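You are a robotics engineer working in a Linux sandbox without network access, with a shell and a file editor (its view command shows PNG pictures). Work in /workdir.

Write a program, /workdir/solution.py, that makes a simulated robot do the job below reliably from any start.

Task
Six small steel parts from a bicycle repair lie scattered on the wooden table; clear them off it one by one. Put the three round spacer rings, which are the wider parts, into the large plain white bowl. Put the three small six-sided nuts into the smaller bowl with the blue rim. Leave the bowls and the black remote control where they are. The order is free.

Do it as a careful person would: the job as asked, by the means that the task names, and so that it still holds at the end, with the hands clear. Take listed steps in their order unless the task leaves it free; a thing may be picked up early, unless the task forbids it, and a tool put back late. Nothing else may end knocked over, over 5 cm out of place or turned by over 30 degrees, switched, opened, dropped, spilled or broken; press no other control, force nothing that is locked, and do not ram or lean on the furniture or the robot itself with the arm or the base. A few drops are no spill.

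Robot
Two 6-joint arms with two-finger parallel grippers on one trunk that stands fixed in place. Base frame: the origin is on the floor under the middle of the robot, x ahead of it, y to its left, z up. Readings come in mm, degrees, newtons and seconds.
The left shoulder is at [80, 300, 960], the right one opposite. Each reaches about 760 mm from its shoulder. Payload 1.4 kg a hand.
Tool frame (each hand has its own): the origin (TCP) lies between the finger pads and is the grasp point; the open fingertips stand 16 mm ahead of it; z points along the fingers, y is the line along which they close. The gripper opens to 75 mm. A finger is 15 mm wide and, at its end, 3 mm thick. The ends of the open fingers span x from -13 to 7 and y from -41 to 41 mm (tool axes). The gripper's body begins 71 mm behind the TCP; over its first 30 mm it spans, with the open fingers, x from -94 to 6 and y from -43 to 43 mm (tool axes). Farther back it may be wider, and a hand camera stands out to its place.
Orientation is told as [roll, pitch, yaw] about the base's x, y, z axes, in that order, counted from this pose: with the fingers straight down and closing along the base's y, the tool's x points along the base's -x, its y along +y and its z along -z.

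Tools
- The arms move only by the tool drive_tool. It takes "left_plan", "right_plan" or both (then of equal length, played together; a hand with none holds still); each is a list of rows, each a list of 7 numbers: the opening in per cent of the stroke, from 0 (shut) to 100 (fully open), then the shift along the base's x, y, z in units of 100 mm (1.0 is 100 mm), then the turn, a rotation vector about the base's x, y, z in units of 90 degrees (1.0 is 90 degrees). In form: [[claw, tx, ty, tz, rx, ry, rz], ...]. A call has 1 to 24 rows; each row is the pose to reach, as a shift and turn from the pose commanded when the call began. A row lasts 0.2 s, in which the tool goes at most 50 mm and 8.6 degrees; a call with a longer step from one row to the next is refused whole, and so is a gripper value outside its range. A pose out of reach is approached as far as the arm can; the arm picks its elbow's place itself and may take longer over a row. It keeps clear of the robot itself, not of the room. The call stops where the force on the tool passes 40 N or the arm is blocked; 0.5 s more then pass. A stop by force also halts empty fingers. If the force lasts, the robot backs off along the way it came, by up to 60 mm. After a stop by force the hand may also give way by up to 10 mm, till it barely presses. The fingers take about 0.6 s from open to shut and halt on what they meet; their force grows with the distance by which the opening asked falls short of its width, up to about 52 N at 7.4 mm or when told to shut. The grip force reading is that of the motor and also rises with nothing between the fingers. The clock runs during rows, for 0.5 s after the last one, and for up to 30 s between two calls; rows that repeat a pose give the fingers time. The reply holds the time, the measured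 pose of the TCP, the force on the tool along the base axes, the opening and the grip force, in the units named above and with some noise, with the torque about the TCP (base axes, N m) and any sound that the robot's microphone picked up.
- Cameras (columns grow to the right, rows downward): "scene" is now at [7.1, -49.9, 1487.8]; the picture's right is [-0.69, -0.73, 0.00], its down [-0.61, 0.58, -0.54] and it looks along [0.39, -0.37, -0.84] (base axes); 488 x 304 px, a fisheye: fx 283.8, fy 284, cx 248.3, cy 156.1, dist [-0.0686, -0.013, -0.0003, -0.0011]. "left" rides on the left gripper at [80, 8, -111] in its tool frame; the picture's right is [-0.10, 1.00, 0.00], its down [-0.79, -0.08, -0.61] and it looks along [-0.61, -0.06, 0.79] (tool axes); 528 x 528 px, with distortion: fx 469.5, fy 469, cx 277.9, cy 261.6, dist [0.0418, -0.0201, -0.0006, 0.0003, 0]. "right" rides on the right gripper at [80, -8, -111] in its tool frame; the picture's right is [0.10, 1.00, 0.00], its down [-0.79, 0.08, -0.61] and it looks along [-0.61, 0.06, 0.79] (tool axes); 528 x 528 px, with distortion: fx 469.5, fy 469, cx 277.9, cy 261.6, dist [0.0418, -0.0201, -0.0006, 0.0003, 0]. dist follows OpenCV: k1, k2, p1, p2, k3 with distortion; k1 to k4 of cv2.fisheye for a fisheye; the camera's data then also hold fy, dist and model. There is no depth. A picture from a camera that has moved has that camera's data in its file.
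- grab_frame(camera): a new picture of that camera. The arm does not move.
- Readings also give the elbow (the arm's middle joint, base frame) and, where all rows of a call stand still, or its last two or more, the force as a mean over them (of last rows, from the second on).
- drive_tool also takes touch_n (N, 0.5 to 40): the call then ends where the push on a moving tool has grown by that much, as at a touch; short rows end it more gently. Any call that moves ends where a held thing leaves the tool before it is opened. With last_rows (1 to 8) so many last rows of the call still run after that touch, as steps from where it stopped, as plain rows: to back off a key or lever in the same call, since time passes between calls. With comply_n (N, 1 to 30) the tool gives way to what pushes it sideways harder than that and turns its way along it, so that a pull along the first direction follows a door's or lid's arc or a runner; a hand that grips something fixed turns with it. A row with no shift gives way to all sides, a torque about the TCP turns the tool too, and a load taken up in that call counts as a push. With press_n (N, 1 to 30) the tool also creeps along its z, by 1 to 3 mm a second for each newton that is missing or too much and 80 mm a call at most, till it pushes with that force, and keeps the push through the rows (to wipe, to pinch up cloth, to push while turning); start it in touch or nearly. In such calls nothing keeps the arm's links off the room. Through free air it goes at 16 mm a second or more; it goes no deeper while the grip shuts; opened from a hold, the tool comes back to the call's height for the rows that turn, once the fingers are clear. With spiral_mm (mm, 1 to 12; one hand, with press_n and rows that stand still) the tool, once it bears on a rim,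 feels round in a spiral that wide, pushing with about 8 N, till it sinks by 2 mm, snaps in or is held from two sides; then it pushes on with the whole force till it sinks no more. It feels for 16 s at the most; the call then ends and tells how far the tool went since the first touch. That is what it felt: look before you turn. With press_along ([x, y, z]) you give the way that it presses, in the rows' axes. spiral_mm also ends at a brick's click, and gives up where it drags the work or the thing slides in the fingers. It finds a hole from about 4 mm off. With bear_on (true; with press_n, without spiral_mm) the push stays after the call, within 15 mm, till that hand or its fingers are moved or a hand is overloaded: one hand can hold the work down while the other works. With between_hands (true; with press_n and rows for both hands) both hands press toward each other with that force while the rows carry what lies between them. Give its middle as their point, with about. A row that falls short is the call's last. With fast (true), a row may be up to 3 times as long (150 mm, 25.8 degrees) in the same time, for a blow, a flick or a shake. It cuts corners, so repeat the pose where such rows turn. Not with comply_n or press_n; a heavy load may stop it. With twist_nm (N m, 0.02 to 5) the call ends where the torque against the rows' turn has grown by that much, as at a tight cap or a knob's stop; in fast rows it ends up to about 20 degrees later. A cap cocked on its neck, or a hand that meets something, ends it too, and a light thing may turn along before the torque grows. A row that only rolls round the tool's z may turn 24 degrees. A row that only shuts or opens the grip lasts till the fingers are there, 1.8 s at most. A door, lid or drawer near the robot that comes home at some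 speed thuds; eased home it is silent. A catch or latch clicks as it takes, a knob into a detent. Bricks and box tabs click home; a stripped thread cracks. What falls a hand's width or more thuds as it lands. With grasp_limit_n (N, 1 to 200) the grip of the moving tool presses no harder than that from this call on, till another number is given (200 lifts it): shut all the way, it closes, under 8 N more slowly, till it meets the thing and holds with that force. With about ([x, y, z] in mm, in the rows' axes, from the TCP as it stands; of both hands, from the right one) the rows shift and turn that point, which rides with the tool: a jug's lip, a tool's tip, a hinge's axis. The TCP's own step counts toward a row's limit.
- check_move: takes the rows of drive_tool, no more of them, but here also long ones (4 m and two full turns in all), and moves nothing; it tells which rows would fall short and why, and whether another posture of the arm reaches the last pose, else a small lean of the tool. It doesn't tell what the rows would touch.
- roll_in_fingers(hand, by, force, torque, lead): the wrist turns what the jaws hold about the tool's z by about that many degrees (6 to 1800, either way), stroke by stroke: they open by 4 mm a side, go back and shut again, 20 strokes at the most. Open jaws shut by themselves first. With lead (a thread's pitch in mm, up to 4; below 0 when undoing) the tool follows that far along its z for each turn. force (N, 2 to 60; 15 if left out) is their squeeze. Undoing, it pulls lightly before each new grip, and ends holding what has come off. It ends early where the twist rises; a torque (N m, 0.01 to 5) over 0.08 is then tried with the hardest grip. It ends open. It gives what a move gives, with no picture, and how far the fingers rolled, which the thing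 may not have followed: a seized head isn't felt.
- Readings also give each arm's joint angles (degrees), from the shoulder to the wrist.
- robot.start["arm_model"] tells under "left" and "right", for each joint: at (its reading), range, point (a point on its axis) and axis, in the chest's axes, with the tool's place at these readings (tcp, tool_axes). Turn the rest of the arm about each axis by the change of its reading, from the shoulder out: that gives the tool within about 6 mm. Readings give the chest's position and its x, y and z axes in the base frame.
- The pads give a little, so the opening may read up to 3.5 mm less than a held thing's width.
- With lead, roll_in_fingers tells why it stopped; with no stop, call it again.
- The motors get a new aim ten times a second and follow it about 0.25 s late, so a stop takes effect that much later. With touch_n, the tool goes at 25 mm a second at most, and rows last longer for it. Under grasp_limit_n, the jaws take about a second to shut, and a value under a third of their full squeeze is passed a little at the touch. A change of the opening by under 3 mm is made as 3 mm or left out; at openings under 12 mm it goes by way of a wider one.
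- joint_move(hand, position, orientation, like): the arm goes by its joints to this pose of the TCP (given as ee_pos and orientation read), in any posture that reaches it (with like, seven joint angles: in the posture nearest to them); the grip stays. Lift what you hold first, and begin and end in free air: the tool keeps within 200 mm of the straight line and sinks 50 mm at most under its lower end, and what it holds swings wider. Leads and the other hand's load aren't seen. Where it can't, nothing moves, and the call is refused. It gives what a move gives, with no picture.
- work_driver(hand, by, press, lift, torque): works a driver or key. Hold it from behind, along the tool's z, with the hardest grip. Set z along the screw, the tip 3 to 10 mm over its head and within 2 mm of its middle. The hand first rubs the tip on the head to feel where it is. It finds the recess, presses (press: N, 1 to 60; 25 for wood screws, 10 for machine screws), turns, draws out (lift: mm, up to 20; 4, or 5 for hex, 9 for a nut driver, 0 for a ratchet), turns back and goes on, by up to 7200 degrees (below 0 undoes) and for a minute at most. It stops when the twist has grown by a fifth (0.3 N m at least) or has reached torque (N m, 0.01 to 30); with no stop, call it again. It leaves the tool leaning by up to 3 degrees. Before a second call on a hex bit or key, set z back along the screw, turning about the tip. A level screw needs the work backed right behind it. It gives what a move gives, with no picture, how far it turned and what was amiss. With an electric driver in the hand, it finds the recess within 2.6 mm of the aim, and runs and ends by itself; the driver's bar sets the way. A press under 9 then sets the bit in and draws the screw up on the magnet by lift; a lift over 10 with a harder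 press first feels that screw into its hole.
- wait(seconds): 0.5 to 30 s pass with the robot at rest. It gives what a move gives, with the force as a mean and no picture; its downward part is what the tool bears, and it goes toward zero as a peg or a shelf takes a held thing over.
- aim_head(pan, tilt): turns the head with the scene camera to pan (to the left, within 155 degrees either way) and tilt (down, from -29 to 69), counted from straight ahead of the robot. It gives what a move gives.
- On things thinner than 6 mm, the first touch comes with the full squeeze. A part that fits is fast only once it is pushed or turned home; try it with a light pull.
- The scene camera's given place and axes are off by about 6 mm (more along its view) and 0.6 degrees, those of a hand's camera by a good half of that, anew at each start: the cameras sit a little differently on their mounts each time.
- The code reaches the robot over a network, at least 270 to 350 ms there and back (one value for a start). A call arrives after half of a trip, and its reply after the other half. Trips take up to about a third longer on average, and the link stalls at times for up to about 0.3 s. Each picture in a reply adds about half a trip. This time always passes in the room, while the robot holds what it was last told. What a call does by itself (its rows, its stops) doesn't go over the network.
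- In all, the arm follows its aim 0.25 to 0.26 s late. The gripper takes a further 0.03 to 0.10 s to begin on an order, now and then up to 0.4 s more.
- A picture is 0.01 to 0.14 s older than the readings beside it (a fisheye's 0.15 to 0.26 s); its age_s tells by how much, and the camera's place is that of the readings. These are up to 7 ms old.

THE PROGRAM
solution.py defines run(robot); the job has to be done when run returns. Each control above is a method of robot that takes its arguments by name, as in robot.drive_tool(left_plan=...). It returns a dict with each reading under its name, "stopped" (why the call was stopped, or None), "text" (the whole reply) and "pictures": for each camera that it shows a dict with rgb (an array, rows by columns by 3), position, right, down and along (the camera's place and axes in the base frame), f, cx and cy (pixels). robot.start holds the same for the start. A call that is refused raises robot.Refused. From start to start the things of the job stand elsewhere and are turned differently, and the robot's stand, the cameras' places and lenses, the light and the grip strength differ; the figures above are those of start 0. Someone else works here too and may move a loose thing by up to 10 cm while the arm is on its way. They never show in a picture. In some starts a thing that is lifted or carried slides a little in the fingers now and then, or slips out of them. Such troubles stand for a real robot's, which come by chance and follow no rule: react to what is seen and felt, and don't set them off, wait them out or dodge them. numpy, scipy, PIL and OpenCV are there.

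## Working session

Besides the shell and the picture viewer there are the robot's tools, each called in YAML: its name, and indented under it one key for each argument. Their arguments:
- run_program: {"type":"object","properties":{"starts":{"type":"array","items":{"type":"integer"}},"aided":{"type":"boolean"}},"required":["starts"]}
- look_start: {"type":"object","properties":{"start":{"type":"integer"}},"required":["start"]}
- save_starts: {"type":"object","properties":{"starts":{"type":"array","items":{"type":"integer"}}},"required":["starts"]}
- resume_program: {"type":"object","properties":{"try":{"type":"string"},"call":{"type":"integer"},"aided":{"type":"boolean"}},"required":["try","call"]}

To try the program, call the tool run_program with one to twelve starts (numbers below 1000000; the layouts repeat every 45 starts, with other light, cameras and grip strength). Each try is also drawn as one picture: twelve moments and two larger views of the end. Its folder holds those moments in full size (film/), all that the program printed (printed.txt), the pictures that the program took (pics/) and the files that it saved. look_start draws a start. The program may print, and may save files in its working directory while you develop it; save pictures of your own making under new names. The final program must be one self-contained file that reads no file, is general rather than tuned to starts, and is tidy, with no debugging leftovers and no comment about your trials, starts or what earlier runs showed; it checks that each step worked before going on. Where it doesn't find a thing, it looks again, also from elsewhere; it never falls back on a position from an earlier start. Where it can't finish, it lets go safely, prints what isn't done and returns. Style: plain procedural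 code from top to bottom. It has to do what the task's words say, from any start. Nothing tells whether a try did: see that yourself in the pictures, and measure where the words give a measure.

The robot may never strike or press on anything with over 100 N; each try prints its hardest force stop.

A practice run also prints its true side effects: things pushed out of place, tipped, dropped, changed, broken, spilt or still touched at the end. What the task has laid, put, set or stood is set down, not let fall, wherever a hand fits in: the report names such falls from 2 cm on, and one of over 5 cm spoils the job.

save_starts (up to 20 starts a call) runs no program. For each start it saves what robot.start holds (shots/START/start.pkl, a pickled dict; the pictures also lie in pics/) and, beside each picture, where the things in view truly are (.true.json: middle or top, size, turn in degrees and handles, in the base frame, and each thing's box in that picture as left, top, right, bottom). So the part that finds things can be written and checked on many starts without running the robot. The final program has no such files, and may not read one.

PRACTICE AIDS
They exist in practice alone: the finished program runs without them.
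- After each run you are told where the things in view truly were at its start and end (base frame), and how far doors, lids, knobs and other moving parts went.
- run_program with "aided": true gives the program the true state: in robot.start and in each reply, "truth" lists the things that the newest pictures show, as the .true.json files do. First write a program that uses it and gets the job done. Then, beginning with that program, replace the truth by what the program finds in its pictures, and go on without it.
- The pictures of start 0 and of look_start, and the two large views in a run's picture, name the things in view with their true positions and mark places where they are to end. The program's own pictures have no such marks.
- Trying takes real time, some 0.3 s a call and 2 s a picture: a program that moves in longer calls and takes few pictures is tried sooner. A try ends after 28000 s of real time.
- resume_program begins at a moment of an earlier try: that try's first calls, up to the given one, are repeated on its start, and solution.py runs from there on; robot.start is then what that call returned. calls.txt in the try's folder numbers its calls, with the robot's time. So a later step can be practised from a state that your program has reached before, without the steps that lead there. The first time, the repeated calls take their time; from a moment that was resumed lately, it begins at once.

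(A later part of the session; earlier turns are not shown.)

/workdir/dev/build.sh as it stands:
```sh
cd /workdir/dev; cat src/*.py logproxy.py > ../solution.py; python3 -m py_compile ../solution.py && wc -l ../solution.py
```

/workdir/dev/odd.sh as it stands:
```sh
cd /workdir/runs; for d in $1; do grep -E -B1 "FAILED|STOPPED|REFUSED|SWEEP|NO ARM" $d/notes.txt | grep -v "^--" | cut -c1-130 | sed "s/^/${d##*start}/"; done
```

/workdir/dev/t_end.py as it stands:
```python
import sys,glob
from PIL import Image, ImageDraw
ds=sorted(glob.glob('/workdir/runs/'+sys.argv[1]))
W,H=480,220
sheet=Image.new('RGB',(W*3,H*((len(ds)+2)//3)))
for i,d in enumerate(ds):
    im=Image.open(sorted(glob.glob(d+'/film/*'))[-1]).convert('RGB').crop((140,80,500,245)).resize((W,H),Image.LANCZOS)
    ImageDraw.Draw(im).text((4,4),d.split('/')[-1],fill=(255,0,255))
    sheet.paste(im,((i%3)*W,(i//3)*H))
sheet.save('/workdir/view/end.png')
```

```bash
cd /workdir/runs; for s in 2053 2056 2057 2059; do echo == $s; grep -E "NEW|GONE|pick" 029_start$s/notes.txt | cut -c1-150; done; echo; grep -E "release|pick" 029_start2050/notes.txt | cut -c1-150; cd ../dev; python3 t_rel.py 45 "029_start2050" 2>&1 | tail -20
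```

```text
== 2053
   8 look right seen ['r0', 'n1', 'n2', 'n3'] NEW r0 [405.2  32.5] NEW n1 [ 458.1 -137.4] NEW n2 [415.  -91.2] NEW n3 [441.  -21.8]
  14 look right seen ['r0', 'n1', 'n2', 'n3', 'r4'] NEW r4 [432.8 151.8]
  18 look left seen ['r5', 'n6'] NEW r5 [421.7 151.6] NEW n6 [438.9 -24.5] GONE n3 GONE r4
  21 look left seen ['r5', 'r7'] NEW r7 [408.1  30. ] GONE r0
  27 look left seen ['w8'] NEW w8 [671.7 129.5]
  30 look left seen ['w8', 'r9'] NEW r9 [636.4 280.4]
  34 look right seen ['b10'] NEW b10 [689.2 -90.3]
  56 pick right nut 2 [416.9 -86.4] OK present True width 20.8 elbow 92.2 cost 3.6 open 46.0 head 51 tilt 10
  84 pick right nut 6 [440.4 -18.5] OK present True width 20.8 elbow 69.3 cost 1.9 open 46.0 head 32 tilt 10
 102 look right seen [] GONE n1
 102 pick right nut 1 [ 460.9 -131.8] FAILED present False width 47.1 elbow 79.5
 111 look right seen ['w8', 'b10', 'n11'] NEW n11 [ 530.3 -141.7]
 139 pick right nut 11 [ 529.9 -140.7] OK present True width 20.8 elbow 57.1 cost 3.0 open 46.0 head 34 tilt 10
 166 pick left ring 7 [403.3  32.7] OK present True width 28.8 elbow 85.6 cost 1.0 open 58.0 head -38 tilt 10
 192 pick left ring 5 [422.5 155.1] OK present True width 31.9 elbow 101.3 cost 1.0 open 58.0 head -22 tilt 10
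 220 pick left ring 9 [639.6 282.8] OK present True width 28.5 elbow 48.7 cost 7.5 open 58.0 head -2 tilt 25
== 2056
   8 look right seen ['r0', 'n1'] NEW r0 [518.1   9.3] NEW n1 [ 420.7 -161.2]
  11 look right seen ['r0', 'n1', 'n2'] NEW n2 [ 448.6 -100.1]
  14 look right seen ['n1', 'n2', 'n3'] NEW n3 [ 568.2 -293.3]
  18 look left seen ['r4', 'r5'] NEW r4 [508.8 206.6] NEW r5 [429.  27.]
  27 look left seen ['w6'] NEW w6 [676.6 176.5]
  31 look right seen ['b7'] NEW b7 [742.5 -85.7]
  48 look right seen ['n2'] GONE n1
  48 pick right nut 1 [ 423.5 -156.2] FAILED present False width 47.0 elbow 98.5
  57 look right seen ['r0', 'n2', 'r4', 'r5', 'n8'] NEW n8 [418.1 -70.9]
  71 pick right nut 8 [417.4 -70.7] OK present True width 20.9 elbow 88.1 cost 6.7 open 46.0 head -12 tilt 10
 102 pick right nut 2 [ 448.6 -101.9] OK present True width 20.9 elbow 82.8 cost 3.8 open 46.0 head 7 tilt 10
 130 pick right nut 3 [ 561.1 -295.2] OK present True width 20.9 elbow 51.9 cost 4.4 open 46.0 head 20 tilt 10
 159 pick left ring 5 [424.3  41.9] OK present True width 32.9 elbow 82.6 cost 1.0 open 58.0 head -35 tilt 10
 187 pick left ring 4 [500.  221.4] OK present True width 31.4 elbow 83.1 cost 1.0 open 58.0 head -10 tilt 10
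 215 pick left ring 0 [525.4  14.3] OK present True width 33.0 elbow 56.0 cost 4.0 open 58.0 head -32 tilt 20
== 2057
   8 look right seen ['n0'] NEW n0 [ 564.8 -315.9]
  11 look right seen ['n0', 'n1'] NEW n1 [ 687.  -156.2]
  18 look left seen ['r2', 'r3'] NEW r2 [452.7 214.9] NEW r3 [571.7  -1.9]
  21 look left seen ['r2', 'r4'] NEW r4 [673.9 254.5]
  28 look right seen ['b5', 'r6', 'n7'] NEW b5 [652.5 -65.5] NEW r6 [564.3  16.1] NEW n7 [ 562.9 -112.8] GONE r3
  32 look left seen ['b5', 'w8'] NEW w8 [714.8 141.3]
  50 pick right nut 7 [ 556.  -110.2] OK present True width 20.5 elbow 48.9 cost 3.7 open 46.0 head 22 tilt 15
  80 pick right nut 0 [ 572.3 -313. ] OK present True width 21.1 elbow 58.5 cost 4.2 open 46.0 head -21 tilt 15
 113 pick right nut 1 [ 690.  -150.3] OK present True width 19.8 elbow 55.8 cost 27.2 open 46.0 head 38 tilt 50
 135 look left seen [] GONE r2
 135 pick left ring 2 [455.5 226.2] FAILED present False width 58.4 elbow 98.0
 144 look left seen ['r9'] NEW r9 [489.4 275.1]
 172 pick left ring 9 [488.3 279.1] OK present True width 28.7 elbow 89.3 cost 1.0 open 58.0 head -3 tilt 10
 201 pick left ring 6 [559.5  17. ] OK present True width 33.0 elbow 52.4 cost 6.5 open 58.0 head -30 tilt 25
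 227 pick left ring 4 [667.9 256. ] OK present True width 33.0 elbow 64.8 cost 15.9 open 58.0 head -19 tilt 40
== 2059
   8 look right seen ['n0', 'n1'] NEW n0 [ 650.5 -251. ] NEW n1 [ 529.9 -270.4]
  18 look left seen ['r2', 'r3', 'n4'] NEW r2 [446.7 -14.8] NEW r3 [537.7  73.8] NEW n4 [515.1 -72.8]
  27 look left seen ['r5'] NEW r5 [621.6 220.5]
  30 look left seen ['w6'] NEW w6 [693.2  63. ]
  34 look right seen ['n0', 'b7'] NEW b7 [ 683.2 -157.4]
  58 pick right nut 4 [497.  -56.5] OK present True width 20.8 elbow 54.3 cost 1.9 open 46.0 head 29 tilt 10
  79 look right seen [] GONE n1
  79 pick right nut 1 [ 521.8 -266. ] FAILED present False width 46.2 elbow 73.0
  88 look right seen ['n0', 'b7', 'n8'] NEW n8 [ 447.4 -301. ]
 118 pick right nut 8 [ 449.7 -302.1] OK present True width 20.8 elbow 101.5 cost 4.3 open 46.0 head 25 tilt 10
 145 pick right nut 0 [ 645.  -259.9] OK present True width 20.8 elbow 56.8 cost 10.0 open 46.0 head -1 tilt 30
 174 pick left ring 2 [435.5   2.6] OK present True width 31.6 elbow 64.9 cost 1.0 open 58.0 head -38 tilt 10
 201 pick left ring 3 [529.   87.6] OK present True width 31.3 elbow 58.1 cost 1.5 open 58.0 head -24 tilt 15
 229 pick left ring 5 [615.7 238.6] OK present True width 31.9 elbow 59.2 cost 6.5 open 58.0 head -6 tilt 25

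  50 pick right nut 2 [ 630.9 -377.1] OK present True width 21.0 elbow 59.5 cost 11.7 open 46.0 head -28 tilt 30
  61 release OK 45.8 head 7 tilt 66 [ 790.1 -209.8  813. ]
  76 pick right nut 0 [ 632.2 -250.4] OK present True width 20.8 elbow 47.6 cost 11.3 open 46.0 head 25 tilt 25
  87 release OK 45.3 head 7 tilt 69 [ 795.8 -209.3  811.3]
 114 pick right nut 1 [ 760.5 -328.3] OK present True width 20.8 elbow 41.3 cost 30.9 open 46.0 head -2 tilt 54
 129 release OK 45.2 head 7 tilt 68 [ 794.2 -208.4  813.6]
 147 pick left ring 4 [591.8 -26.1] OK present True width 31.8 elbow 57.3 cost 14.0 open 58.0 head -31 tilt 40
 161 release FAILED 53.9 head -19 tilt 70 [761.3  66.4 820.4]
 169 release OK 5.0 head -30 tilt 40 [584.    3.4 776.5]
 209 pick left ring 8 [598.4  -1. ] OK present True width 28.5 elbow 48.5 cost 11.6 open 58.0 head -29 tilt 35
 220 release OK 53.1 head -19 tilt 64 [747.6  67.3 820.4]
 235 pick left ring 9 [633.  115.2] OK present True width 32.0 elbow 57.5 cost 11.5 open 58.0 head -18 tilt 35
 248 release OK 54.0 head -19 tilt 65 [747.5  66.7 821.1]
 263 pick left ring 3 [680.6 189.3] OK present True width 32.8 elbow 54.0 cost 14.0 open 58.0 head -10 tilt 40
 276 release OK 53.6 head -19 tilt 65 [748.   65.  821.1]
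elbow 25 050 OK over 53.1 tilt 64: 5/2 w5/2 0/1 w0/1 O0/1
elbow 26 050 OK over 45.2 tilt 68: 44/8 44/8 8/2 w8/2 -3/1 w-3/1 -4/1 w-4/1 7/2 w7/2 O9/2
elbow 28 050 OK over 45.8 tilt 66: 7/1 w8/1 -2/1 w-2/1 O-1/1
elbow 29 050 OK over 45.3 tilt 69: 8/2 w8/2 1/0 w1/1 O2/1
elbow 30 050 OK over 53.6 tilt 65: 4/1 w5/1 6/1 w5/1 1/1 w1/1 O-0/1
elbow 31 050 OK over 54.0 tilt 65: 3/1 w4/1 3/1 w3/1 2/0 w2/0 O3/1
elbow 40 050 FAILED over 53.9 tilt 70: 5/2 w5/2 6/2 w6/2 7/2 w7/2 10/3 w10/3 44/8
```

run_program:
  starts: [2064,2067,2069,2118,2133,2134,2140,2127,2130,2123,2142,2155]

```text
start 2064: the program ran to its end; ended at 454 s after 242 calls; force stops 0; side effects: none; picture: runs/030_start2064/film.png
truly, at the start (base frame, mm): stem spacer middle [349.0, 210.0, 765.0], turned -62.0 degrees; cereal bowl middle [580.0, 26.0, 796.0], turned -96.0 degrees; stem spacer middle [414.0, 136.0, 765.0], turned -18.0 degrees; stem spacer middle [457.0, -165.0, 765.0], turned 12.0 degrees; axle nut middle [491.0, -259.0, 764.0], turned -116.0 degrees; prep bowl middle [578.0, -162.0, 786.0], turned 149.0 degrees; axle nut middle [440.0, -13.0, 764.0], turned 19.0 degrees
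truly, at the end (base frame, mm): stem spacer middle [592.0, 22.0, 772.0], turned -100.0 degrees; cereal bowl middle [580.0, 26.0, 796.0], turned -96.0 degrees; stem spacer middle [565.0, 42.0, 772.0], turned -25.0 degrees; stem spacer middle [576.0, 5.0, 778.0], turned 18.0 degrees; prep bowl middle [578.0, -162.0, 786.0], turned 149.0 degrees; axle nut middle [578.0, -160.0, 779.0], turned 48.0 degrees
truly, parts that move: remote power button slides from 0 (shut) to 4 (open) mm: -0 at the start, -0 to -0 on the way, -0 at the end; remote channel button slides from 0 (shut) to 4 (open) mm: -0 at the start, -0 to -0 on the way, -0 at the end
The rings are in the white bowl.
The nuts are in the blue bowl.

start 2067: the program ran to its end; ended at 494 s after 255 calls; force stops 0; side effects: none; picture: runs/030_start2067/film.png
truly, at the start (base frame, mm): stem spacer middle [457.0, 347.0, 765.0], turned 149.0 degrees; cereal bowl middle [545.0, 116.0, 796.0], turned -88.0 degrees; stem spacer middle [393.0, 177.0, 765.0], turned 152.0 degrees; stem spacer middle [428.0, 91.0, 765.0], turned 152.0 degrees; axle nut middle [448.0, -78.0, 764.0], turned -88.0 degrees; prep bowl middle [585.0, -54.0, 786.0], turned 178.0 degrees; axle nut middle [384.0, -100.0, 764.0], turned -78.0 degrees; axle nut middle [471.0, 0.0, 764.0], turned 146.0 degrees
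truly, at the end (base frame, mm): stem spacer middle [530.0, 101.0, 777.0], turned 124.0 degrees; cereal bowl middle [545.0, 116.0, 796.0], turned -88.0 degrees; stem spacer middle [561.0, 116.0, 772.0], turned 152.0 degrees; stem spacer middle [530.0, 129.0, 772.0], turned 168.0 degrees; axle nut middle [579.0, -49.0, 775.0], turned -146.0 degrees; prep bowl middle [585.0, -54.0, 786.0], turned 178.0 degrees; axle nut middle [600.0, -53.0, 771.0], turned -81.0 degrees; axle nut middle [566.0, -58.0, 776.0], turned 107.0 degrees
truly, parts that move: remote channel button slides from 0 (shut) to 4 (open) mm: -0 at the start, -0 to -0 on the way, -0 at the end; remote power button slides from 0 (shut) to 4 (open) mm: -0 at the start, -0 to -0 on the way, -0 at the end
The rings are in the white bowl.
The nuts are in the blue bowl.

start 2069: the program ran to its end; ended at 481 s after 263 calls; force stops 0; side effects: none; picture: runs/030_start2069/film.png
truly, at the start (base frame, mm): stem spacer middle [516.0, 498.0, 765.0], turned 95.0 degrees; cereal bowl middle [661.0, 330.0, 796.0], turned 102.0 degrees; stem spacer middle [352.0, 382.0, 765.0], turned 67.0 degrees; stem spacer middle [373.0, 158.0, 765.0], turned 25.0 degrees; prep bowl middle [624.0, 95.0, 786.0], turned 14.0 degrees; axle nut middle [452.0, -160.0, 764.0], turned 62.0 degrees
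truly, at the end (base frame, mm): stem spacer middle [665.0, 314.0, 777.0], turned 80.0 degrees; cereal bowl middle [661.0, 330.0, 796.0], turned 102.0 degrees; stem spacer middle [655.0, 349.0, 777.0], turned 90.0 degrees; axle nut middle [613.0, 90.0, 776.0], turned 132.0 degrees; prep bowl middle [623.0, 94.0, 786.0], turned 10.0 degrees; axle nut middle [627.0, 96.0, 771.0], turned -108.0 degrees; axle nut middle [627.0, 74.0, 777.0], turned -14.0 degrees
truly, parts that move: remote channel button slides from 0 (shut) to 4 (open) mm: -0 at the start, -0 to -0 on the way, -0 at the end; remote power button slides from 0 (shut) to 4 (open) mm: -0 at the start, -0 to -0 on the way, -0 at the end
The rings are in the white bowl.
The nuts are in the blue bowl.

start 2118: the program ran to its end; ended at 429 s after 221 calls; force stops 0; side effects: axle nut was let fall 2 cm into its place; axle nut was let fall 3 cm into its place; axle nut was let fall 3 cm into its place; picture: runs/030_start2118/film.png
truly, at the start (base frame, mm): stem spacer middle [565.0, 102.0, 765.0], turned 127.0 degrees; cereal bowl middle [695.0, 36.0, 796.0], turned -88.0 degrees; stem spacer middle [495.0, -48.0, 765.0], turned 144.0 degrees; stem spacer middle [509.0, -105.0, 765.0], turned 95.0 degrees; prep bowl middle [809.0, -145.0, 786.0], turned -139.0 degrees; axle nut middle [632.0, -203.0, 764.0], turned 144.0 degrees
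truly, at the end (base frame, mm): stem spacer middle [696.0, 61.0, 780.0], turned 110.0 degrees; cereal bowl middle [694.0, 35.0, 796.0], turned -89.0 degrees; stem spacer middle [707.0, 18.0, 772.0], turned 142.0 degrees; stem spacer middle [686.0, 41.0, 777.0], turned 82.0 degrees; prep bowl middle [807.0, -147.0, 786.0], turned -143.0 degrees
truly, parts that move: remote power button slides from 0 (shut) to 4 (open) mm: -0 at the start, -0 to -0 on the way, -0 at the end; remote channel button slides from 0 (shut) to 4 (open) mm: -0 at the start, -0 to -0 on the way, -0 at the end
The rings are in the white bowl.
The nuts are in the blue bowl.

start 2133: the program ran to its end; ended at 441 s after 225 calls; force stops 0; side effects: axle nut was let fall 3 cm into its place; axle nut was let fall 4 cm into its place; axle nut was let fall 3 cm into its place; picture: runs/030_start2133/film.png
truly, at the start (base frame, mm): stem spacer middle [600.0, 357.0, 765.0], turned 136.0 degrees; cereal bowl middle [710.0, 217.0, 796.0], turned 93.0 degrees; stem spacer middle [498.0, 221.0, 765.0], turned -111.0 degrees; stem spacer middle [486.0, 127.0, 765.0], turned 126.0 degrees; prep bowl middle [768.0, 11.0, 786.0], turned 119.0 degrees
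truly, at the end (base frame, mm): cereal bowl middle [710.0, 217.0, 796.0], turned 93.0 degrees; stem spacer middle [732.0, 214.0, 772.0], turned 135.0 degrees; prep bowl middle [766.0, 12.0, 786.0], turned 114.0 degrees
truly, parts that move: remote power button slides from 0 (shut) to 4 (open) mm: -0 at the start, -0 to -0 on the way, -0 at the end; remote channel button slides from 0 (shut) to 4 (open) mm: -0 at the start, -0 to -0 on the way, -0 at the end
The rings are in the white bowl.
The nuts are in the blue bowl.

start 2134: the program ran to its end; ended at 485 s after 252 calls; force stops 0; side effects: axle nut was let fall 2 cm into its place; axle nut was let fall 2 cm into its place; picture: runs/030_start2134/film.png
truly, at the start (base frame, mm): stem spacer middle [573.0, 269.0, 765.0], turned 20.0 degrees; cereal bowl middle [542.0, 125.0, 796.0], turned 175.0 degrees; stem spacer middle [488.0, 238.0, 765.0], turned 30.0 degrees; stem spacer middle [544.0, -52.0, 765.0], turned 124.0 degrees; prep bowl middle [772.0, -75.0, 786.0], turned -77.0 degrees; axle nut middle [495.0, -114.0, 764.0], turned -71.0 degrees
truly, at the end (base frame, mm): stem spacer middle [526.0, 112.0, 772.0], turned 9.0 degrees; cereal bowl middle [542.0, 125.0, 796.0], turned 175.0 degrees; stem spacer middle [556.0, 125.0, 772.0], turned 75.0 degrees; stem spacer middle [540.0, 148.0, 777.0], turned 152.0 degrees; prep bowl middle [766.0, -75.0, 786.0], turned -66.0 degrees; axle nut middle [778.0, -86.0, 776.0], turned -35.0 degrees
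truly, parts that move: remote power button slides from 0 (shut) to 4 (open) mm: -0 at the start, -0 to -0 on the way, -0 at the end; remote channel button slides from 0 (shut) to 4 (open) mm: -0 at the start, -0 to -0 on the way, -0 at the end
The rings are in the white bowl.
The nuts are in the blue bowl.

start 2140: the program ran to its end; ended at 454 s after 241 calls; force stops 0; side effects: stem spacer was let fall 3 cm into its place; stem spacer was let fall 4 cm into its place; stem spacer was let fall 5 cm into its place; axle nut was let fall 3 cm into its place; axle nut was let fall 3 cm into its place; picture: runs/030_start2140/film.png
truly, at the start (base frame, mm): stem spacer middle [678.0, 195.0, 765.0], turned -106.0 degrees; cereal bowl middle [765.0, 69.0, 796.0], turned -8.0 degrees; stem spacer middle [629.0, 119.0, 765.0], turned -62.0 degrees; stem spacer middle [590.0, -22.0, 765.0], turned 13.0 degrees; axle nut middle [763.0, -321.0, 764.0], turned 146.0 degrees; prep bowl middle [815.0, -202.0, 786.0], turned -54.0 degrees; axle nut middle [635.0, -244.0, 764.0], turned 63.0 degrees
truly, at the end (base frame, mm): cereal bowl middle [765.0, 68.0, 796.0], turned -9.0 degrees; prep bowl middle [815.0, -204.0, 786.0], turned -57.0 degrees
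truly, parts that move: remote power button slides from 0 (shut) to 4 (open) mm: -0 at the start, -0 to -0 on the way, -0 at the end; remote channel button slides from 0 (shut) to 4 (open) mm: -0 at the start, -0 to -0 on the way, -0 at the end
The rings are in the white bowl.
The nuts are in the blue bowl.

start 2127: the program ran to its end; ended at 455 s after 247 calls; force stops 0; side effects: stem spacer was let fall 3 cm into its place; axle nut was let fall 2 cm into its place; axle nut was let fall 2 cm into its place; picture: runs/030_start2127/film.png
truly, at the start (base frame, mm): stem spacer middle [581.0, 130.0, 765.0], turned 63.0 degrees; cereal bowl middle [732.0, 40.0, 796.0], turned 29.0 degrees; stem spacer middle [458.0, 27.0, 765.0], turned -125.0 degrees; stem spacer middle [479.0, -130.0, 765.0], turned 128.0 degrees; axle nut middle [591.0, -295.0, 764.0], turned 77.0 degrees; prep bowl middle [774.0, -203.0, 786.0], turned 97.0 degrees; axle nut middle [562.0, -169.0, 764.0], turned -166.0 degrees; axle nut middle [479.0, -234.0, 764.0], turned 129.0 degrees
truly, at the end (base frame, mm): stem spacer middle [743.0, 45.0, 782.0], turned 56.0 degrees; cereal bowl middle [731.0, 40.0, 796.0], turned 29.0 degrees; stem spacer middle [766.0, 24.0, 780.0], turned -114.0 degrees; prep bowl middle [775.0, -205.0, 786.0], turned 94.0 degrees; axle nut middle [792.0, -216.0, 777.0], turned -111.0 degrees
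truly, parts that move: remote channel button slides from 0 (shut) to 4 (open) mm: -0 at the start, -0 to -0 on the way, -0 at the end; remote power button slides from 0 (shut) to 4 (open) mm: -0 at the start, -0 to -0 on the way, -0 at the end
The rings are in the white bowl.
The nuts are in the blue bowl.

start 2130: the program ran to its end; ended at 445 s after 232 calls; force stops 0; side effects: stem spacer was let fall 2 cm into its place; stem spacer was let fall 3 cm into its place; stem spacer was let fall 4 cm into its place; picture: runs/030_start2130/film.png
truly, at the start (base frame, mm): stem spacer middle [574.0, 57.0, 765.0], turned 169.0 degrees; cereal bowl middle [741.0, -11.0, 796.0], turned -36.0 degrees; stem spacer middle [470.0, 46.0, 765.0], turned -169.0 degrees; stem spacer middle [553.0, -158.0, 765.0], turned -80.0 degrees; prep bowl middle [673.0, -236.0, 786.0], turned -41.0 degrees; axle nut middle [483.0, -302.0, 764.0], turned -97.0 degrees
truly, at the end (base frame, mm): cereal bowl middle [740.0, -12.0, 796.0], turned -37.0 degrees; prep bowl middle [672.0, -241.0, 786.0], turned -51.0 degrees
truly, parts that move: remote power button slides from 0 (shut) to 4 (open) mm: -0 at the start, -0 to -0 on the way, -0 at the end; remote channel button slides from 0 (shut) to 4 (open) mm: -0 at the start, -0 to -0 on the way, -0 at the end
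The rings are in the white bowl.
The nuts are in the blue bowl.

start 2123: the program ran to its end; ended at 455 s after 244 calls; force stops 0; side effects: none; picture: runs/030_start2123/film.png
truly, at the start (base frame, mm): stem spacer middle [350.0, 254.0, 765.0], turned 55.0 degrees; cereal bowl middle [442.0, -66.0, 796.0], turned 97.0 degrees; stem spacer middle [260.0, 33.0, 765.0], turned -139.0 degrees; stem spacer middle [248.0, -108.0, 765.0], turned 73.0 degrees; axle nut middle [499.0, -232.0, 764.0], turned 177.0 degrees; prep bowl middle [386.0, -249.0, 786.0], turned 76.0 degrees; axle nut middle [329.0, -138.0, 764.0], turned -33.0 degrees; axle nut middle [240.0, -361.0, 764.0], turned 140.0 degrees
truly, at the end (base frame, mm): stem spacer middle [428.0, -83.0, 777.0], turned 18.0 degrees; cereal bowl middle [442.0, -66.0, 796.0], turned 97.0 degrees; stem spacer middle [425.0, -52.0, 772.0], turned -118.0 degrees; stem spacer middle [455.0, -68.0, 772.0], turned 106.0 degrees; axle nut middle [377.0, -263.0, 771.0], turned -160.0 degrees; prep bowl middle [386.0, -249.0, 786.0], turned 76.0 degrees; axle nut middle [381.0, -236.0, 775.0], turned -66.0 degrees; axle nut middle [396.0, -249.0, 771.0], turned -124.0 degrees
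truly, parts that move: remote channel button slides from 0 (shut) to 4 (open) mm: -0 at the start, -0 to -0 on the way, -0 at the end; remote power button slides from 0 (shut) to 4 (open) mm: -0 at the start, -0 to -0 on the way, -0 at the end
The rings are in the white bowl.
The nuts are in the blue bowl.

start 2142: the program ran to its end; ended at 411 s after 215 calls; force stops 0; side effects: none; picture: runs/030_start2142/film.png
truly, at the start (base frame, mm): stem spacer middle [294.0, 187.0, 765.0], turned -30.0 degrees; cereal bowl middle [506.0, -18.0, 796.0], turned 96.0 degrees; stem spacer middle [343.0, 31.0, 765.0], turned 79.0 degrees; stem spacer middle [379.0, -101.0, 765.0], turned 86.0 degrees; axle nut middle [388.0, -230.0, 764.0], turned 125.0 degrees; prep bowl middle [510.0, -208.0, 786.0], turned 127.0 degrees; axle nut middle [295.0, -135.0, 764.0], turned 126.0 degrees
truly, at the end (base frame, mm): stem spacer middle [521.0, -20.0, 772.0], turned -76.0 degrees; cereal bowl middle [506.0, -18.0, 796.0], turned 96.0 degrees; stem spacer middle [492.0, -3.0, 772.0], turned 86.0 degrees; stem spacer middle [493.0, -32.0, 778.0], turned 90.0 degrees; axle nut middle [502.0, -213.0, 776.0], turned 101.0 degrees; prep bowl middle [510.0, -208.0, 786.0], turned 127.0 degrees; axle nut middle [522.0, -210.0, 771.0], turned -62.0 degrees
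truly, parts that move: remote power button slides from 0 (shut) to 4 (open) mm: -0 at the start, -0 to -0 on the way, -0 at the end; remote channel button slides from 0 (shut) to 4 (open) mm: -0 at the start, -0 to -0 on the way, -0 at the end
The rings are in the white bowl.
The nuts are in the blue bowl.

start 2155: the program ran to its end; ended at 413 s after 222 calls; force stops 0; side effects: none; picture: runs/030_start2155/film.png
truly, at the start (base frame, mm): stem spacer middle [517.0, 136.0, 765.0], turned -15.0 degrees; cereal bowl middle [480.0, -26.0, 796.0], turned -10.0 degrees; stem spacer middle [290.0, 195.0, 765.0], turned -22.0 degrees; stem spacer middle [339.0, -177.0, 765.0], turned 78.0 degrees; axle nut middle [527.0, -179.0, 764.0], turned -111.0 degrees; prep bowl middle [438.0, -212.0, 786.0], turned -9.0 degrees; axle nut middle [344.0, -227.0, 764.0], turned -130.0 degrees; axle nut middle [264.0, -261.0, 764.0], turned 121.0 degrees
truly, at the end (base frame, mm): stem spacer middle [465.0, -42.0, 772.0], turned -38.0 degrees; cereal bowl middle [480.0, -26.0, 796.0], turned -10.0 degrees; stem spacer middle [492.0, -25.0, 772.0], turned -68.0 degrees; stem spacer middle [465.0, -10.0, 772.0], turned 111.0 degrees; axle nut middle [427.0, -219.0, 771.0], turned -148.0 degrees; prep bowl middle [438.0, -212.0, 786.0], turned -9.0 degrees; axle nut middle [430.0, -199.0, 771.0], turned -133.0 degrees; axle nut middle [449.0, -214.0, 771.0], turned 49.0 degrees
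truly, parts that move: remote power button slides from 0 (shut) to 4 (open) mm: -0 at the start, -0 to -0 on the way, -0 at the end; remote channel button slides from 0 (shut) to 4 (open) mm: -0 at the start, -0 to -0 on the way, -0 at the end
The rings are in the white bowl.
The nuts are in the blue bowl.
```

```bash
cd /workdir/dev; sh odd.sh "030_*"; grep -E "release|pick" ../runs/030_start2140/notes.txt | cut -c1-150; python3 t_rel.py 60 "030_start2140" "030_start2130" 2>&1 | tail -20; cat t_rel.py; cat t_calls.py; grep -h "let fall" -r ../runs/030_start2140 --include=*.txt | head
```

```text
2064  48 look right seen [] GONE n5
2064  48 pick right nut 5 [432.8 -19.3] FAILED present False width 46.9 elbow 86.8
2067 156 look left seen ['w9', 'r11'] NEW r11 [428.8  27.2] GONE r1
2067 156 pick left ring 1 [428.   91.7] FAILED present False width 57.0 elbow 105.4
2069 102 look left seen [] GONE n1
2069 102 pick left nut 1 [ 441.6 -158.2] FAILED present False width 46.6 elbow 45.6
2134  46 look right seen [] GONE n7
2134  46 pick right nut 7 [ 485.7 -119.9] FAILED present False width 44.8 elbow 73.5
2155  21 look left seen ['r3', 'r4'] NEW r4 [520.6 139.5]
2155  21 REFUSED joint_move it found no way there; nothing moved
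  65 pick right nut 2 [ 631.7 -377.4] OK present True width 20.8 elbow 61.0 cost 11.7 open 46.0 head -23 tilt 30
  76 release OK 45.9 head 7 tilt 66 [ 788.3 -214.4  813.1]
  91 pick right nut 0 [ 633.2 -251.6] OK present True width 20.4 elbow 49.3 cost 11.5 open 46.0 head 20 tilt 25
 102 release OK 45.9 head 7 tilt 68 [ 793.9 -212.9  812.1]
 129 pick right nut 1 [ 761.4 -330.3] OK present True width 20.9 elbow 38.5 cost 32.3 open 46.0 head -2 tilt 54
 142 release OK 46.3 head 7 tilt 70 [ 796.3 -212.3  814.4]
 159 pick left ring 5 [592.3 -29.5] OK present True width 28.6 elbow 58.4 cost 14.0 open 58.0 head -32 tilt 40
 170 release OK 52.7 head -19 tilt 64 [750.2  64.4 820.4]
 185 pick left ring 4 [632.3 111.7] OK present True width 28.6 elbow 60.7 cost 11.5 open 58.0 head -18 tilt 35
 196 release OK 53.1 head -19 tilt 64 [749.4  63.6 820.4]
 211 pick left ring 3 [683.5 185.4] OK present True width 32.6 elbow 53.8 cost 14.0 open 58.0 head -10 tilt 40
 222 release OK 53.6 head -19 tilt 65 [750.2  62.1 821.1]
elbow 28 140 OK over 52.7 tilt 64: 7/1 w8/1 0/0 w0/0 O0/0
elbow 28 130 OK over 48.0 tilt 67: 9/2 w9/2 2/1 w2/1 O3/1
elbow 29 140 OK over 53.6 tilt 65: 6/1 w6/1 -0/1 w-1/1 O-1/1
elbow 29 140 OK over 45.9 tilt 68: 8/2 w9/2 2/2 w1/1 O-1/1
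elbow 29 140 OK over 53.1 tilt 64: 11/2 w11/2 -1/1 w-1/1 O-1/1
elbow 30 130 OK over 46.6 tilt 61: 8/1 w8/1 3/1 w2/1 O0/1
elbow 32 140 OK over 46.3 tilt 70: 44/6 45/6 7/2 w7/2 4/1 w4/1 1/1 w1/1 O1/1
elbow 32 140 OK over 45.9 tilt 66: 6/2 w6/2 2/1 w1/1 O2/0
elbow 32 130 OK over 49.4 tilt 61: 8/1 w8/2 -1/1 w-1/1 O1/4
elbow 49 130 OK over 23.5 tilt 32: 7/2 w6/1 1/1 w1/1 O1/1
elbow 54 130 OK over 17.6 tilt 36: 9/1 w9/1 -0/1 w-0/1 O-0/0
elbow 55 130 OK over 22.5 tilt 36: 7/2 w7/2 5/5 w5/6 4/6 w4/6 4/5 w4/4 O6/7
"""Release statistics: offset from the planned release after each call of the descent."""
from lib import *
import re
rows=[]
for pat in sys.argv[2:]:
  for name,st,L in logs(pat):
    arms={s:make_arm(st,i,s) for i,s in enumerate(('right','left'))}
    for line in open('/workdir/runs/%s/notes.txt'%name):
        m=re.match(r'\s*(\d+) release (\w+) ([\d.]+) head (\S+) tilt (\d+) \[(.*)\]',line)
        if not m: continue
        n=int(m[1]); goal=np.array(m[6].split(),float); j=n-1
        while 'state' not in L[j]: j-=1
        side=next(iter(L[j]['r']['pictures'])); a=arms[side]; a.errors=np.r_[L[j]['state']['errors'],0,0][:20]; seq=[]
        for e in L[j+1:n]:
            if 'r' not in e: continue
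            take_readings(a,e['r']); d=true_pose(a,a.joints)[0]-goal
            op=e['name']=='drive_tool' and e['k'][side+'_plan'][0][0]>0
            if d[2]<45 and length(d[:2])<20: seq.append('%s%.0f/%.0f%s'%({'wait':'w'}.get(e['name'],'O' if op else ''),d[2],length(d[:2]),'!' if e['r']['stopped'] else '')); el=a.joints[2]
            if op: break
        rows.append((el,name[-3:],m[2],m[3],m[5],' '.join(seq)))
for r in sorted(rows):
    if r[0]<float(sys.argv[1]): print('elbow %.0f %s %s over %s tilt %s: %s'%r)
from lib import *
a,b=int(sys.argv[2]),int(sys.argv[3])
for name,st,L in logs(sys.argv[1]):
    for i in range(a,b+1):
        e=L[i-1]; r=e.get('r',{}); k=e['k']
        if e['name']=='grab_frame': print(i,'grab'); continue
        side=sys.argv[4]
        rows=np.array(k.get(side+'_plan',np.zeros((0,7))))
        print(i,e['name'][:5],len(rows),'to',(rows[-1,1:4]*100 if len(rows) else ''),'t %.1f'%r['clock'],'pos',np.array(r[side+'_ee_pos']),'J',np.array(r[side+'_joint angles'])[[0,1,3,4,5]],'F',np.array(r[side+'_ft_force']),'w',r[side+'_width'],(r.get('stopped') or '')[:17])
```

```bash
cd /workdir/dev; python3 t_end.py "030_*"; cat t_show.py; cat t_plan.py
```

```text
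from lib import *
pat=sys.argv[1]; ids=[int(a) for a in sys.argv[2:]]
for name,st,L in logs(pat):
    ims=[]
    for i in ids:
        e=L[i-1]
        for c,p in e['r']['pictures'].items():
            img=label(p['rgb'],'%d %s age %s'%(i,c,p.get('age_s')))
            print(i,c,np.array(e['last'].get(c+'_joint angles',0)),'state',e.get('state',{}).get('joints'), [(NAME.get(t['name'],t['name']),t.get('middle')) for t in e['r'].get('truth',[]) if t['name']!='bay table'])
            ims.append(img)
    sheet(ims,min(len(ims),4),'show.png',0.7 if len(ims)>2 else 1)
from t_far import *
import multiprocessing as mp
def job(n):
    st,T=layout(n); w=fake(st,T); out=[]
    for part in on_table(w,*PARTS):
        if bowl_for(w,part.kind) is None: continue
        res=[]
        for arm in w.arms:
            g=plan_grasp(w,arm,part)
            r=plan_drop_off(w,arm,part.kind,g.axes if np.isfinite(g.cost) else tool_axes(0.,12.))
            res.append((g,r))
        rel=np.array([r.cost for g,r in res]); c=np.array([g.cost for g,r in res])+2*np.minimum(rel,200+rel.min())
        k=c.argmin(); g,r=res[k]; arm=w.arms[k]
        if not np.isfinite(c[k]): out.append('%s NONE %s'%(part.kind,part.place)); continue
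        j=joints_for(arm,grip_place(part.place,g.axes),g.axes,elbow=STRETCHED)[0]; j2=joints_for(arm,r.place,r.axes,elbow=STRETCHED)[0]
        out.append('%s%s g%.0f e%.0f>'%(part.kind[0],'RL'[k],g.cost,j[2])+('%.0f t%.0f e%.0f'%(r.over_table,r.tilt,j2[2]) if np.isfinite(r.cost) else 'RELAY'))
    return '%d '%n+' | '.join(out)
if __name__=='__main__':
    with mp.Pool(2) as P:
        for l in P.imap(job,[int(a) for a in sys.argv[1:]] or range(45)): print(l)
```

```bash
cd /workdir/dev; python3 t_calls.py 030_start2140 160 171 left; python3 t_calls.py 030_start2140 186 197 left; python3 t_calls.py 030_start2140 212 223 left; sed -n '216,224p' ../runs/030_start2140/calls.txt | cut -c1-140
```

```text
160 drive 15 to [ 80.7 116.7 147.2] t 296.9 pos [661.4 100.1 894.8] J [19.  54.7 54.2 23.7 91.8] F [-9.8  3.4 -2.8] w 28.6 
161 wait 0 to  t 298.5 pos [662.   99.7 896.4] J [19.  54.7 54.  23.7 91.8] F [-1.8  0.5 -2.7] w 28.6 
162 grab
163 drive 9 to [ 78.2 -28.5 -35.2] t 303.9 pos [741.9  72.7 880.1] J [19.  70.1 40.5  4.  91.9] F [-11.4   4.5   1.5] w 28.6 
164 drive 4 to [ 0.  -0.  -0.8] t 305.6 pos [741.9  72.4 879.9] J [19.  70.1 40.4  4.  91.9] F [-5.4  0.6  1.3] w 28.6 
165 drive 12 to [  7.4  -2.7 -55.4] t 308.8 pos [750.8  69.6 825.3] J [19.  82.  27.7  6.7 91.9] F [-9.8  3.6  1.9] w 28.6 
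166 wait 0 to  t 310.4 pos [750.8  69.5 825.6] J [19.  81.9 27.7  6.7 91.9] F [-3.3  1.5  1.6] w 28.6 
167 drive 6 to [-0.1  0.7 -6.6] t 312.5 pos [750.6  69.9 818.3] J [19.  83.  27.   6.6 91.9] F [-2.7  1.3  0.3] w 28.6 
168 wait 0 to  t 314.1 pos [750.6  70.  818.2] J [19.  83.  27.   6.6 91.9] F [-2.3  0.4  1.1] w 28.6 
169 drive 1 to [0. 0. 0.] t 315.3 pos [750.4  70.2 818.1] J [18.9 82.8 27.4  6.4 91.9] F [ 0.2 -0.1  1.1] w 41.6 
170 drive 8 to [-7.3  2.  62. ] t 317.8 pos [741.8  73.3 861.4] J [18.9 72.  40.3  3.1 91.9] F [-2.1  0.5 -1.2] w 41.6 
171 drive 4 to [-2.3  0.9 33.3] t 323.3 pos [739.4  75.1 890.3] J [18.9 68.8 40.1  6.5 91.9] F [-9.   2.7 -1. ] w 74.6 
186 drive 14 to [ 43.9 -19.3 145.1] t 352.1 pos [662.6 105.7 896.9] J [18.5 54.4 54.4 23.7 91.8] F [-0.9  0.3 -1.8] w 28.6 
187 wait 0 to  t 353.7 pos [662.6 105.6 897.1] J [18.5 54.3 54.4 23.7 91.8] F [-0.9 -0.2 -2.9] w 28.6 
188 grab
189 drive 9 to [ 78.  -30.8 -34.6] t 359.1 pos [741.3  75.1 879.3] J [18.8 70.  40.6  4.5 91.9] F [-6.9  2.4  1.3] w 28.6 
190 drive 4 to [ 0.  -0.  -0.8] t 360.8 pos [741.7  74.8 878.5] J [18.8 70.1 40.5  4.3 91.9] F [-8.   3.   0.3] w 28.6 
191 drive 12 to [  7.5  -2.7 -56.1] t 364.0 pos [752.7  70.4 829.3] J [18.9 82.9 25.   8.3 91.9] F [ 4.3 -0.4  1. ] w 28.6 
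192 wait 0 to  t 365.7 pos [752.5  70.3 829. ] J [18.9 82.9 25.1  8.3 91.9] F [ 4.  -0.3  1.3] w 28.6 
193 drive 8 to [-1.9 -0.3 -9.5] t 368.1 pos [749.9  71.1 816.9] J [18.9 81.9 29.6  4.9 91.9] F [-0.6  0.9  1.4] w 28.6 
194 wait 0 to  t 369.8 pos [749.8  71.  816.7] J [18.9 81.9 29.6  4.9 91.9] F [-0.8  0.1  1.1] w 28.6 
195 drive 1 to [0. 0. 0.] t 371.0 pos [750.2  70.7 817. ] J [18.9 82.  29.5  4.8 91.8] F [-2.4  1.5  1.4] w 41.6 
196 drive 8 to [-5.6  3.  65.6] t 373.4 pos [742.2  73.5 861.2] J [18.9 72.2 39.9  3.5 91.9] F [16.9 -6.4 -3.1] w 41.6 
197 drive 4 to [-2.3  0.8 32.5] t 378.6 pos [740.1  74.2 892.5] J [18.9 68.8 39.8  6.3 91.8] F [ 9.5 -3.2 -2. ] w 74.6 
212 drive 14 to [ -5.6 -89.8 145.8] t 406.6 pos [662.6 105.5 893.7] J [18.4 54.4 55.1 22.9 91.7] F [-1.8  0.8 -2.5] w 32.6 
213 wait 0 to  t 408.2 pos [662.6 105.3 893.9] J [18.4 54.4 55.1 22.9 91.7] F [ 0.   0.3 -2.4] w 32.6 
214 grab
215 drive 9 to [ 80.  -31.4 -35.1] t 413.3 pos [744.6  73.1 878.4] J [18.9 71.  39.2  4.1 92.1] F [-16.    6.2   0.3] w 32.6 
216 drive 4 to [ 0.  -0.  -0.6] t 415.0 pos [744.1  72.7 876.7] J [18.9 70.8 40.3  2.9 92. ] F [-10.8   3.2   1.5] w 32.6 
217 drive 12 to [  6.4  -2.4 -55. ] t 418.3 pos [750.7  69.6 824.7] J [19.  80.9 30.5  4.3 92.1] F [-4.7  1.6  1.2] w 32.6 
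218 wait 0 to  t 419.9 pos [750.7  69.5 824.7] J [19.  80.9 30.4  4.3 92.1] F [-3.8  3.   2.5] w 32.6 
219 drive 6 to [-0.3 -1.1 -5.5] t 422.1 pos [751.1  69.3 817.8] J [19.  82.2 29.3  4.4 92.1] F [ 2.3 -2.1 -0.2] w 32.6 
220 wait 0 to  t 423.7 pos [750.7  68.8 817.5] J [19.1 82.2 29.3  4.4 92.1] F [-4.5  1.9  1.5] w 32.6 
221 drive 1 to [0. 0. 0.] t 424.7 pos [751.2  68.3 817.7] J [19.1 82.5 28.6  4.6 92.1] F [-4.6  3.2  1.5] w 41.6 
222 drive 8 to [-6.1  3.5 60.5] t 427.2 pos [743.2  71.2 862.8] J [19.1 72.2 40.2  2.3 92.1] F [16.9 -5.  -2.3] w 41.6 
223 aim_h 0 to  t 428.5 pos [743.1  71.7 861.9] J [19.  72.2 40.2  2.4 92.1] F [ 8.1 -1.8 -1.9] w 41.6 
216 415.0 s drive_tool
217 418.3 s drive_tool
218 419.9 s wait
219 422.1 s drive_tool
220 423.7 s wait
221 424.7 s drive_tool
222 427.2 s drive_tool
223 428.5 s aim_head
224 430.1 s drive_tool
```

View /workdir/view/end.png

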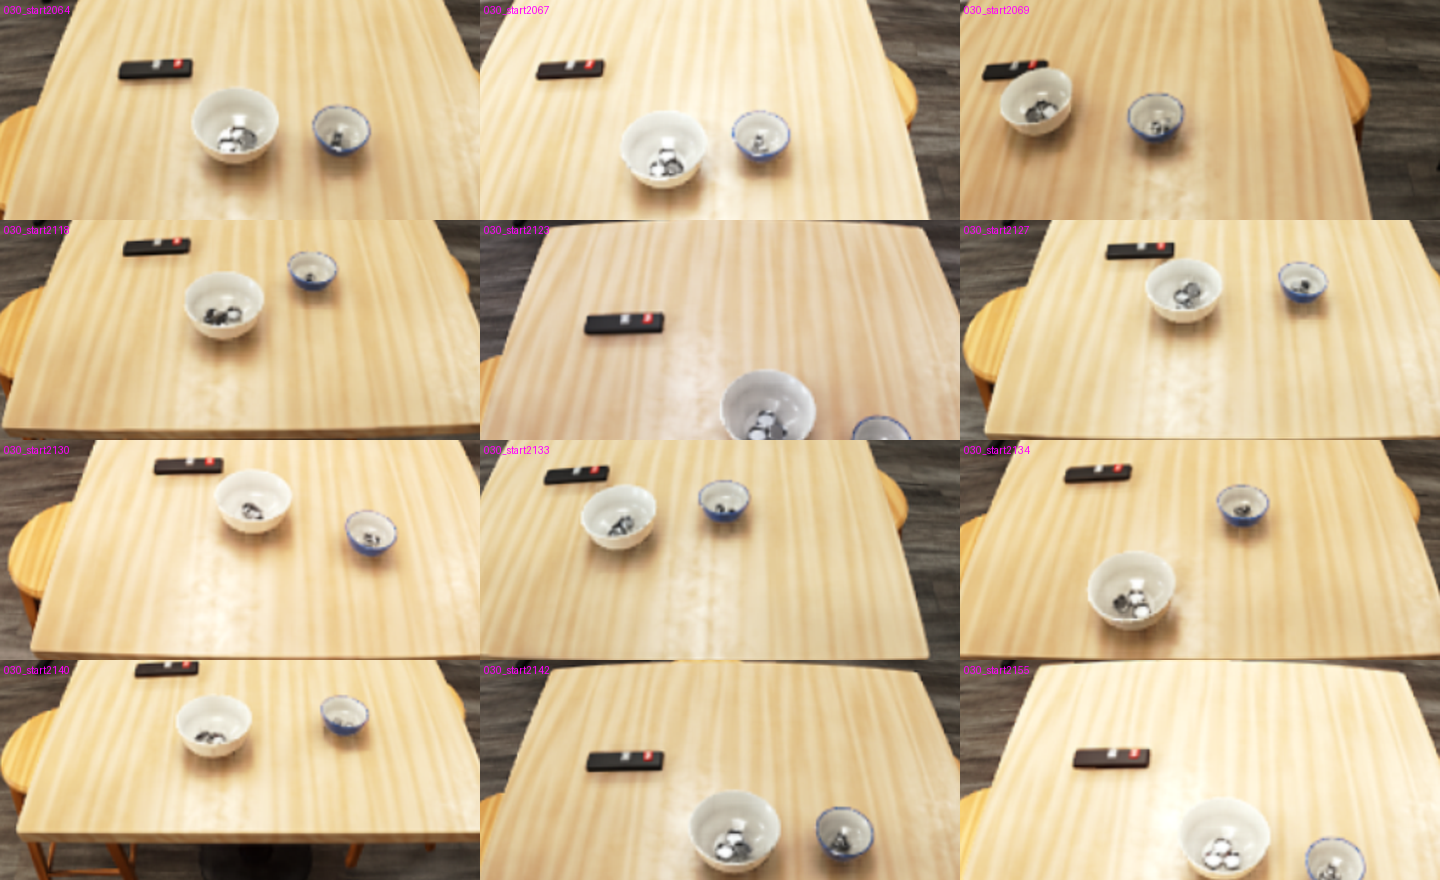

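```bash
cd /workdir; cat > dev/peek.py <<'E'
import numpy as np
def show(tag, r):
    for t in r.get("truth", []):
        if t["name"] in ("stem spacer", "cereal bowl"):
            print(tag, t["name"], {k: v for k, v in t.items() if k not in ("name", "box")})
def run(robot):
    show("held", robot.grab_frame(camera="left"))
    r = robot.drive_tool(left_plan=[[56, 0, 0, 0, 0, 0, 0]], grasp_limit_n=20)
    show("open", robot.grab_frame(camera="left"))
    robot.wait(seconds=1)
    show("later", robot.grab_frame(camera="left"))
E
cp dev/peek.py solution.py
```

```text
(no output)
```

resume_program:
  try: "030_start2140"
  call: 168
  aided: true

```text
start 2140: the program ran to its end; ended at 319 s after 5 calls; force stops 0; side effects: stem spacer was let fall 5 cm into its place; axle nut was let fall 3 cm into its place; axle nut was let fall 3 cm into its place; picture: runs/031_start2140/film.png
truly, at the start (base frame, mm): stem spacer middle [678.0, 195.0, 765.0], turned -106.0 degrees; cereal bowl middle [765.0, 69.0, 796.0], turned -8.0 degrees; stem spacer middle [629.0, 119.0, 765.0], turned -62.0 degrees; stem spacer middle [590.0, -22.0, 765.0], turned 13.0 degrees; axle nut middle [763.0, -321.0, 764.0], turned 146.0 degrees; prep bowl middle [815.0, -202.0, 786.0], turned -54.0 degrees; axle nut middle [635.0, -244.0, 764.0], turned 63.0 degrees
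truly, at the end (base frame, mm): cereal bowl middle [765.0, 69.0, 796.0], turned -8.0 degrees; prep bowl middle [815.0, -204.0, 786.0], turned -57.0 degrees; remote power button middle [1019.0, 150.0, 784.0], slid to -0.0 (shut 0.0, open 4.0); remote channel button middle [1019.0, 195.0, 784.0], slid to -0.0 (shut 0.0, open 4.0); television remote middle [1019.0, 200.0, 770.0], turned 180.0 degrees; bay table middle [959.0, -30.0, 380.0], turned 180.0 degrees
truly, parts that move: remote power button slides from 0 (shut) to 4 (open) mm: -0 at the start, -0 to -0 on the way, -0 at the end; remote channel button slides from 0 (shut) to 4 (open) mm: -0 at the start, -0 to -0 on the way, -0 at the end
held stem spacer {'centre': [678.0, 195.0, 765.0], 'size': [34.0, 29.0, 10.0], 'yaw': -106.0, 'tilt': 0, 'foot_top_z': [760.0, 770.0]}
held cereal bowl {'centre': [765.0, 69.0, 796.0], 'size': [150.0, 146.0, 71.0], 'yaw': -8.0, 'tilt': 0, 'foot_top_z': [760.0, 831.0]}
held stem spacer {'centre': [629.0, 119.0, 765.0], 'size': [34.0, 29.0, 10.0], 'yaw': -62.0, 'tilt': 0, 'foot_top_z': [760.0, 770.0]}
held stem spacer {'centre': [760.0, 67.0, 818.0], 'size': [34.0, 29.0, 10.0], 'yaw': 44.0, 'tilt': 24, 'foot_top_z': [805.0, 831.0]}
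open stem spacer {'centre': [678.0, 195.0, 765.0], 'size': [34.0, 29.0, 10.0], 'yaw': -106.0, 'tilt': 0, 'foot_top_z': [760.0, 770.0]}
open cereal bowl {'centre': [765.0, 69.0, 796.0], 'size': [150.0, 146.0, 71.0], 'yaw': -8.0, 'tilt': 0, 'foot_top_z': [760.0, 831.0]}
open stem spacer {'centre': [629.0, 119.0, 765.0], 'size': [34.0, 29.0, 10.0], 'yaw': -62.0, 'tilt': 0, 'foot_top_z': [760.0, 770.0]}
open stem spacer {'centre': [764.0, 65.0, 772.0], 'size': [34.0, 29.0, 10.0], 'yaw': 44.0, 'tilt': 0, 'foot_top_z': [767.0, 777.0]}
later stem spacer {'centre': [678.0, 195.0, 765.0], 'size': [34.0, 29.0, 10.0], 'yaw': -106.0, 'tilt': 0, 'foot_top_z': [760.0, 770.0]}
later cereal bowl {'centre': [765.0, 69.0, 796.0], 'size': [150.0, 146.0, 71.0], 'yaw': -8.0, 'tilt': 0, 'foot_top_z': [760.0, 831.0]}
later stem spacer {'centre': [629.0, 119.0, 765.0], 'size': [34.0, 29.0, 10.0], 'yaw': -62.0, 'tilt': 0, 'foot_top_z': [760.0, 770.0]}
later stem spacer {'centre': [764.0, 65.0, 772.0], 'size': [34.0, 29.0, 10.0], 'yaw': 44.0, 'tilt': 0, 'foot_top_z': [767.0, 777.0]}
```

resume_program:
  try: "030_start2140"
  call: 220
  aided: true

```text
start 2140: the program ran to its end; ended at 428 s after 5 calls; force stops 0; side effects: stem spacer was let fall 4 cm into its place; stem spacer was let fall 4 cm into its place; stem spacer was let fall 5 cm into its place; axle nut was let fall 3 cm into its place; axle nut was let fall 3 cm into its place; picture: runs/032_start2140/film.png
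truly, at the start (base frame, mm): stem spacer middle [678.0, 195.0, 765.0], turned -106.0 degrees; cereal bowl middle [765.0, 69.0, 796.0], turned -8.0 degrees; stem spacer middle [629.0, 119.0, 765.0], turned -62.0 degrees; stem spacer middle [590.0, -22.0, 765.0], turned 13.0 degrees; axle nut middle [763.0, -321.0, 764.0], turned 146.0 degrees; prep bowl middle [815.0, -202.0, 786.0], turned -54.0 degrees; axle nut middle [635.0, -244.0, 764.0], turned 63.0 degrees
truly, at the end (base frame, mm): cereal bowl middle [765.0, 68.0, 796.0], turned -9.0 degrees; prep bowl middle [815.0, -204.0, 786.0], turned -57.0 degrees; remote power button middle [1019.0, 150.0, 784.0], slid to -0.0 (shut 0.0, open 4.0); remote channel button middle [1019.0, 195.0, 784.0], slid to -0.0 (shut 0.0, open 4.0); television remote middle [1019.0, 200.0, 770.0], turned 180.0 degrees; bay table middle [959.0, -30.0, 380.0], turned 180.0 degrees
truly, parts that move: remote power button slides from 0 (shut) to 4 (open) mm: -0 at the start, -0 to -0 on the way, -0 at the end; remote channel button slides from 0 (shut) to 4 (open) mm: -0 at the start, -0 to -0 on the way, -0 at the end
held cereal bowl {'centre': [765.0, 68.0, 796.0], 'size': [150.0, 146.0, 71.0], 'yaw': -9.0, 'tilt': 0, 'foot_top_z': [760.0, 831.0]}
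open cereal bowl {'centre': [765.0, 68.0, 796.0], 'size': [150.0, 146.0, 71.0], 'yaw': -9.0, 'tilt': 0, 'foot_top_z': [760.0, 831.0]}
later cereal bowl {'centre': [765.0, 68.0, 796.0], 'size': [150.0, 146.0, 71.0], 'yaw': -9.0, 'tilt': 0, 'foot_top_z': [760.0, 831.0]}
```

```bash
cd /workdir; sh dev/build.sh
```

```text
1206 ../solution.py
```

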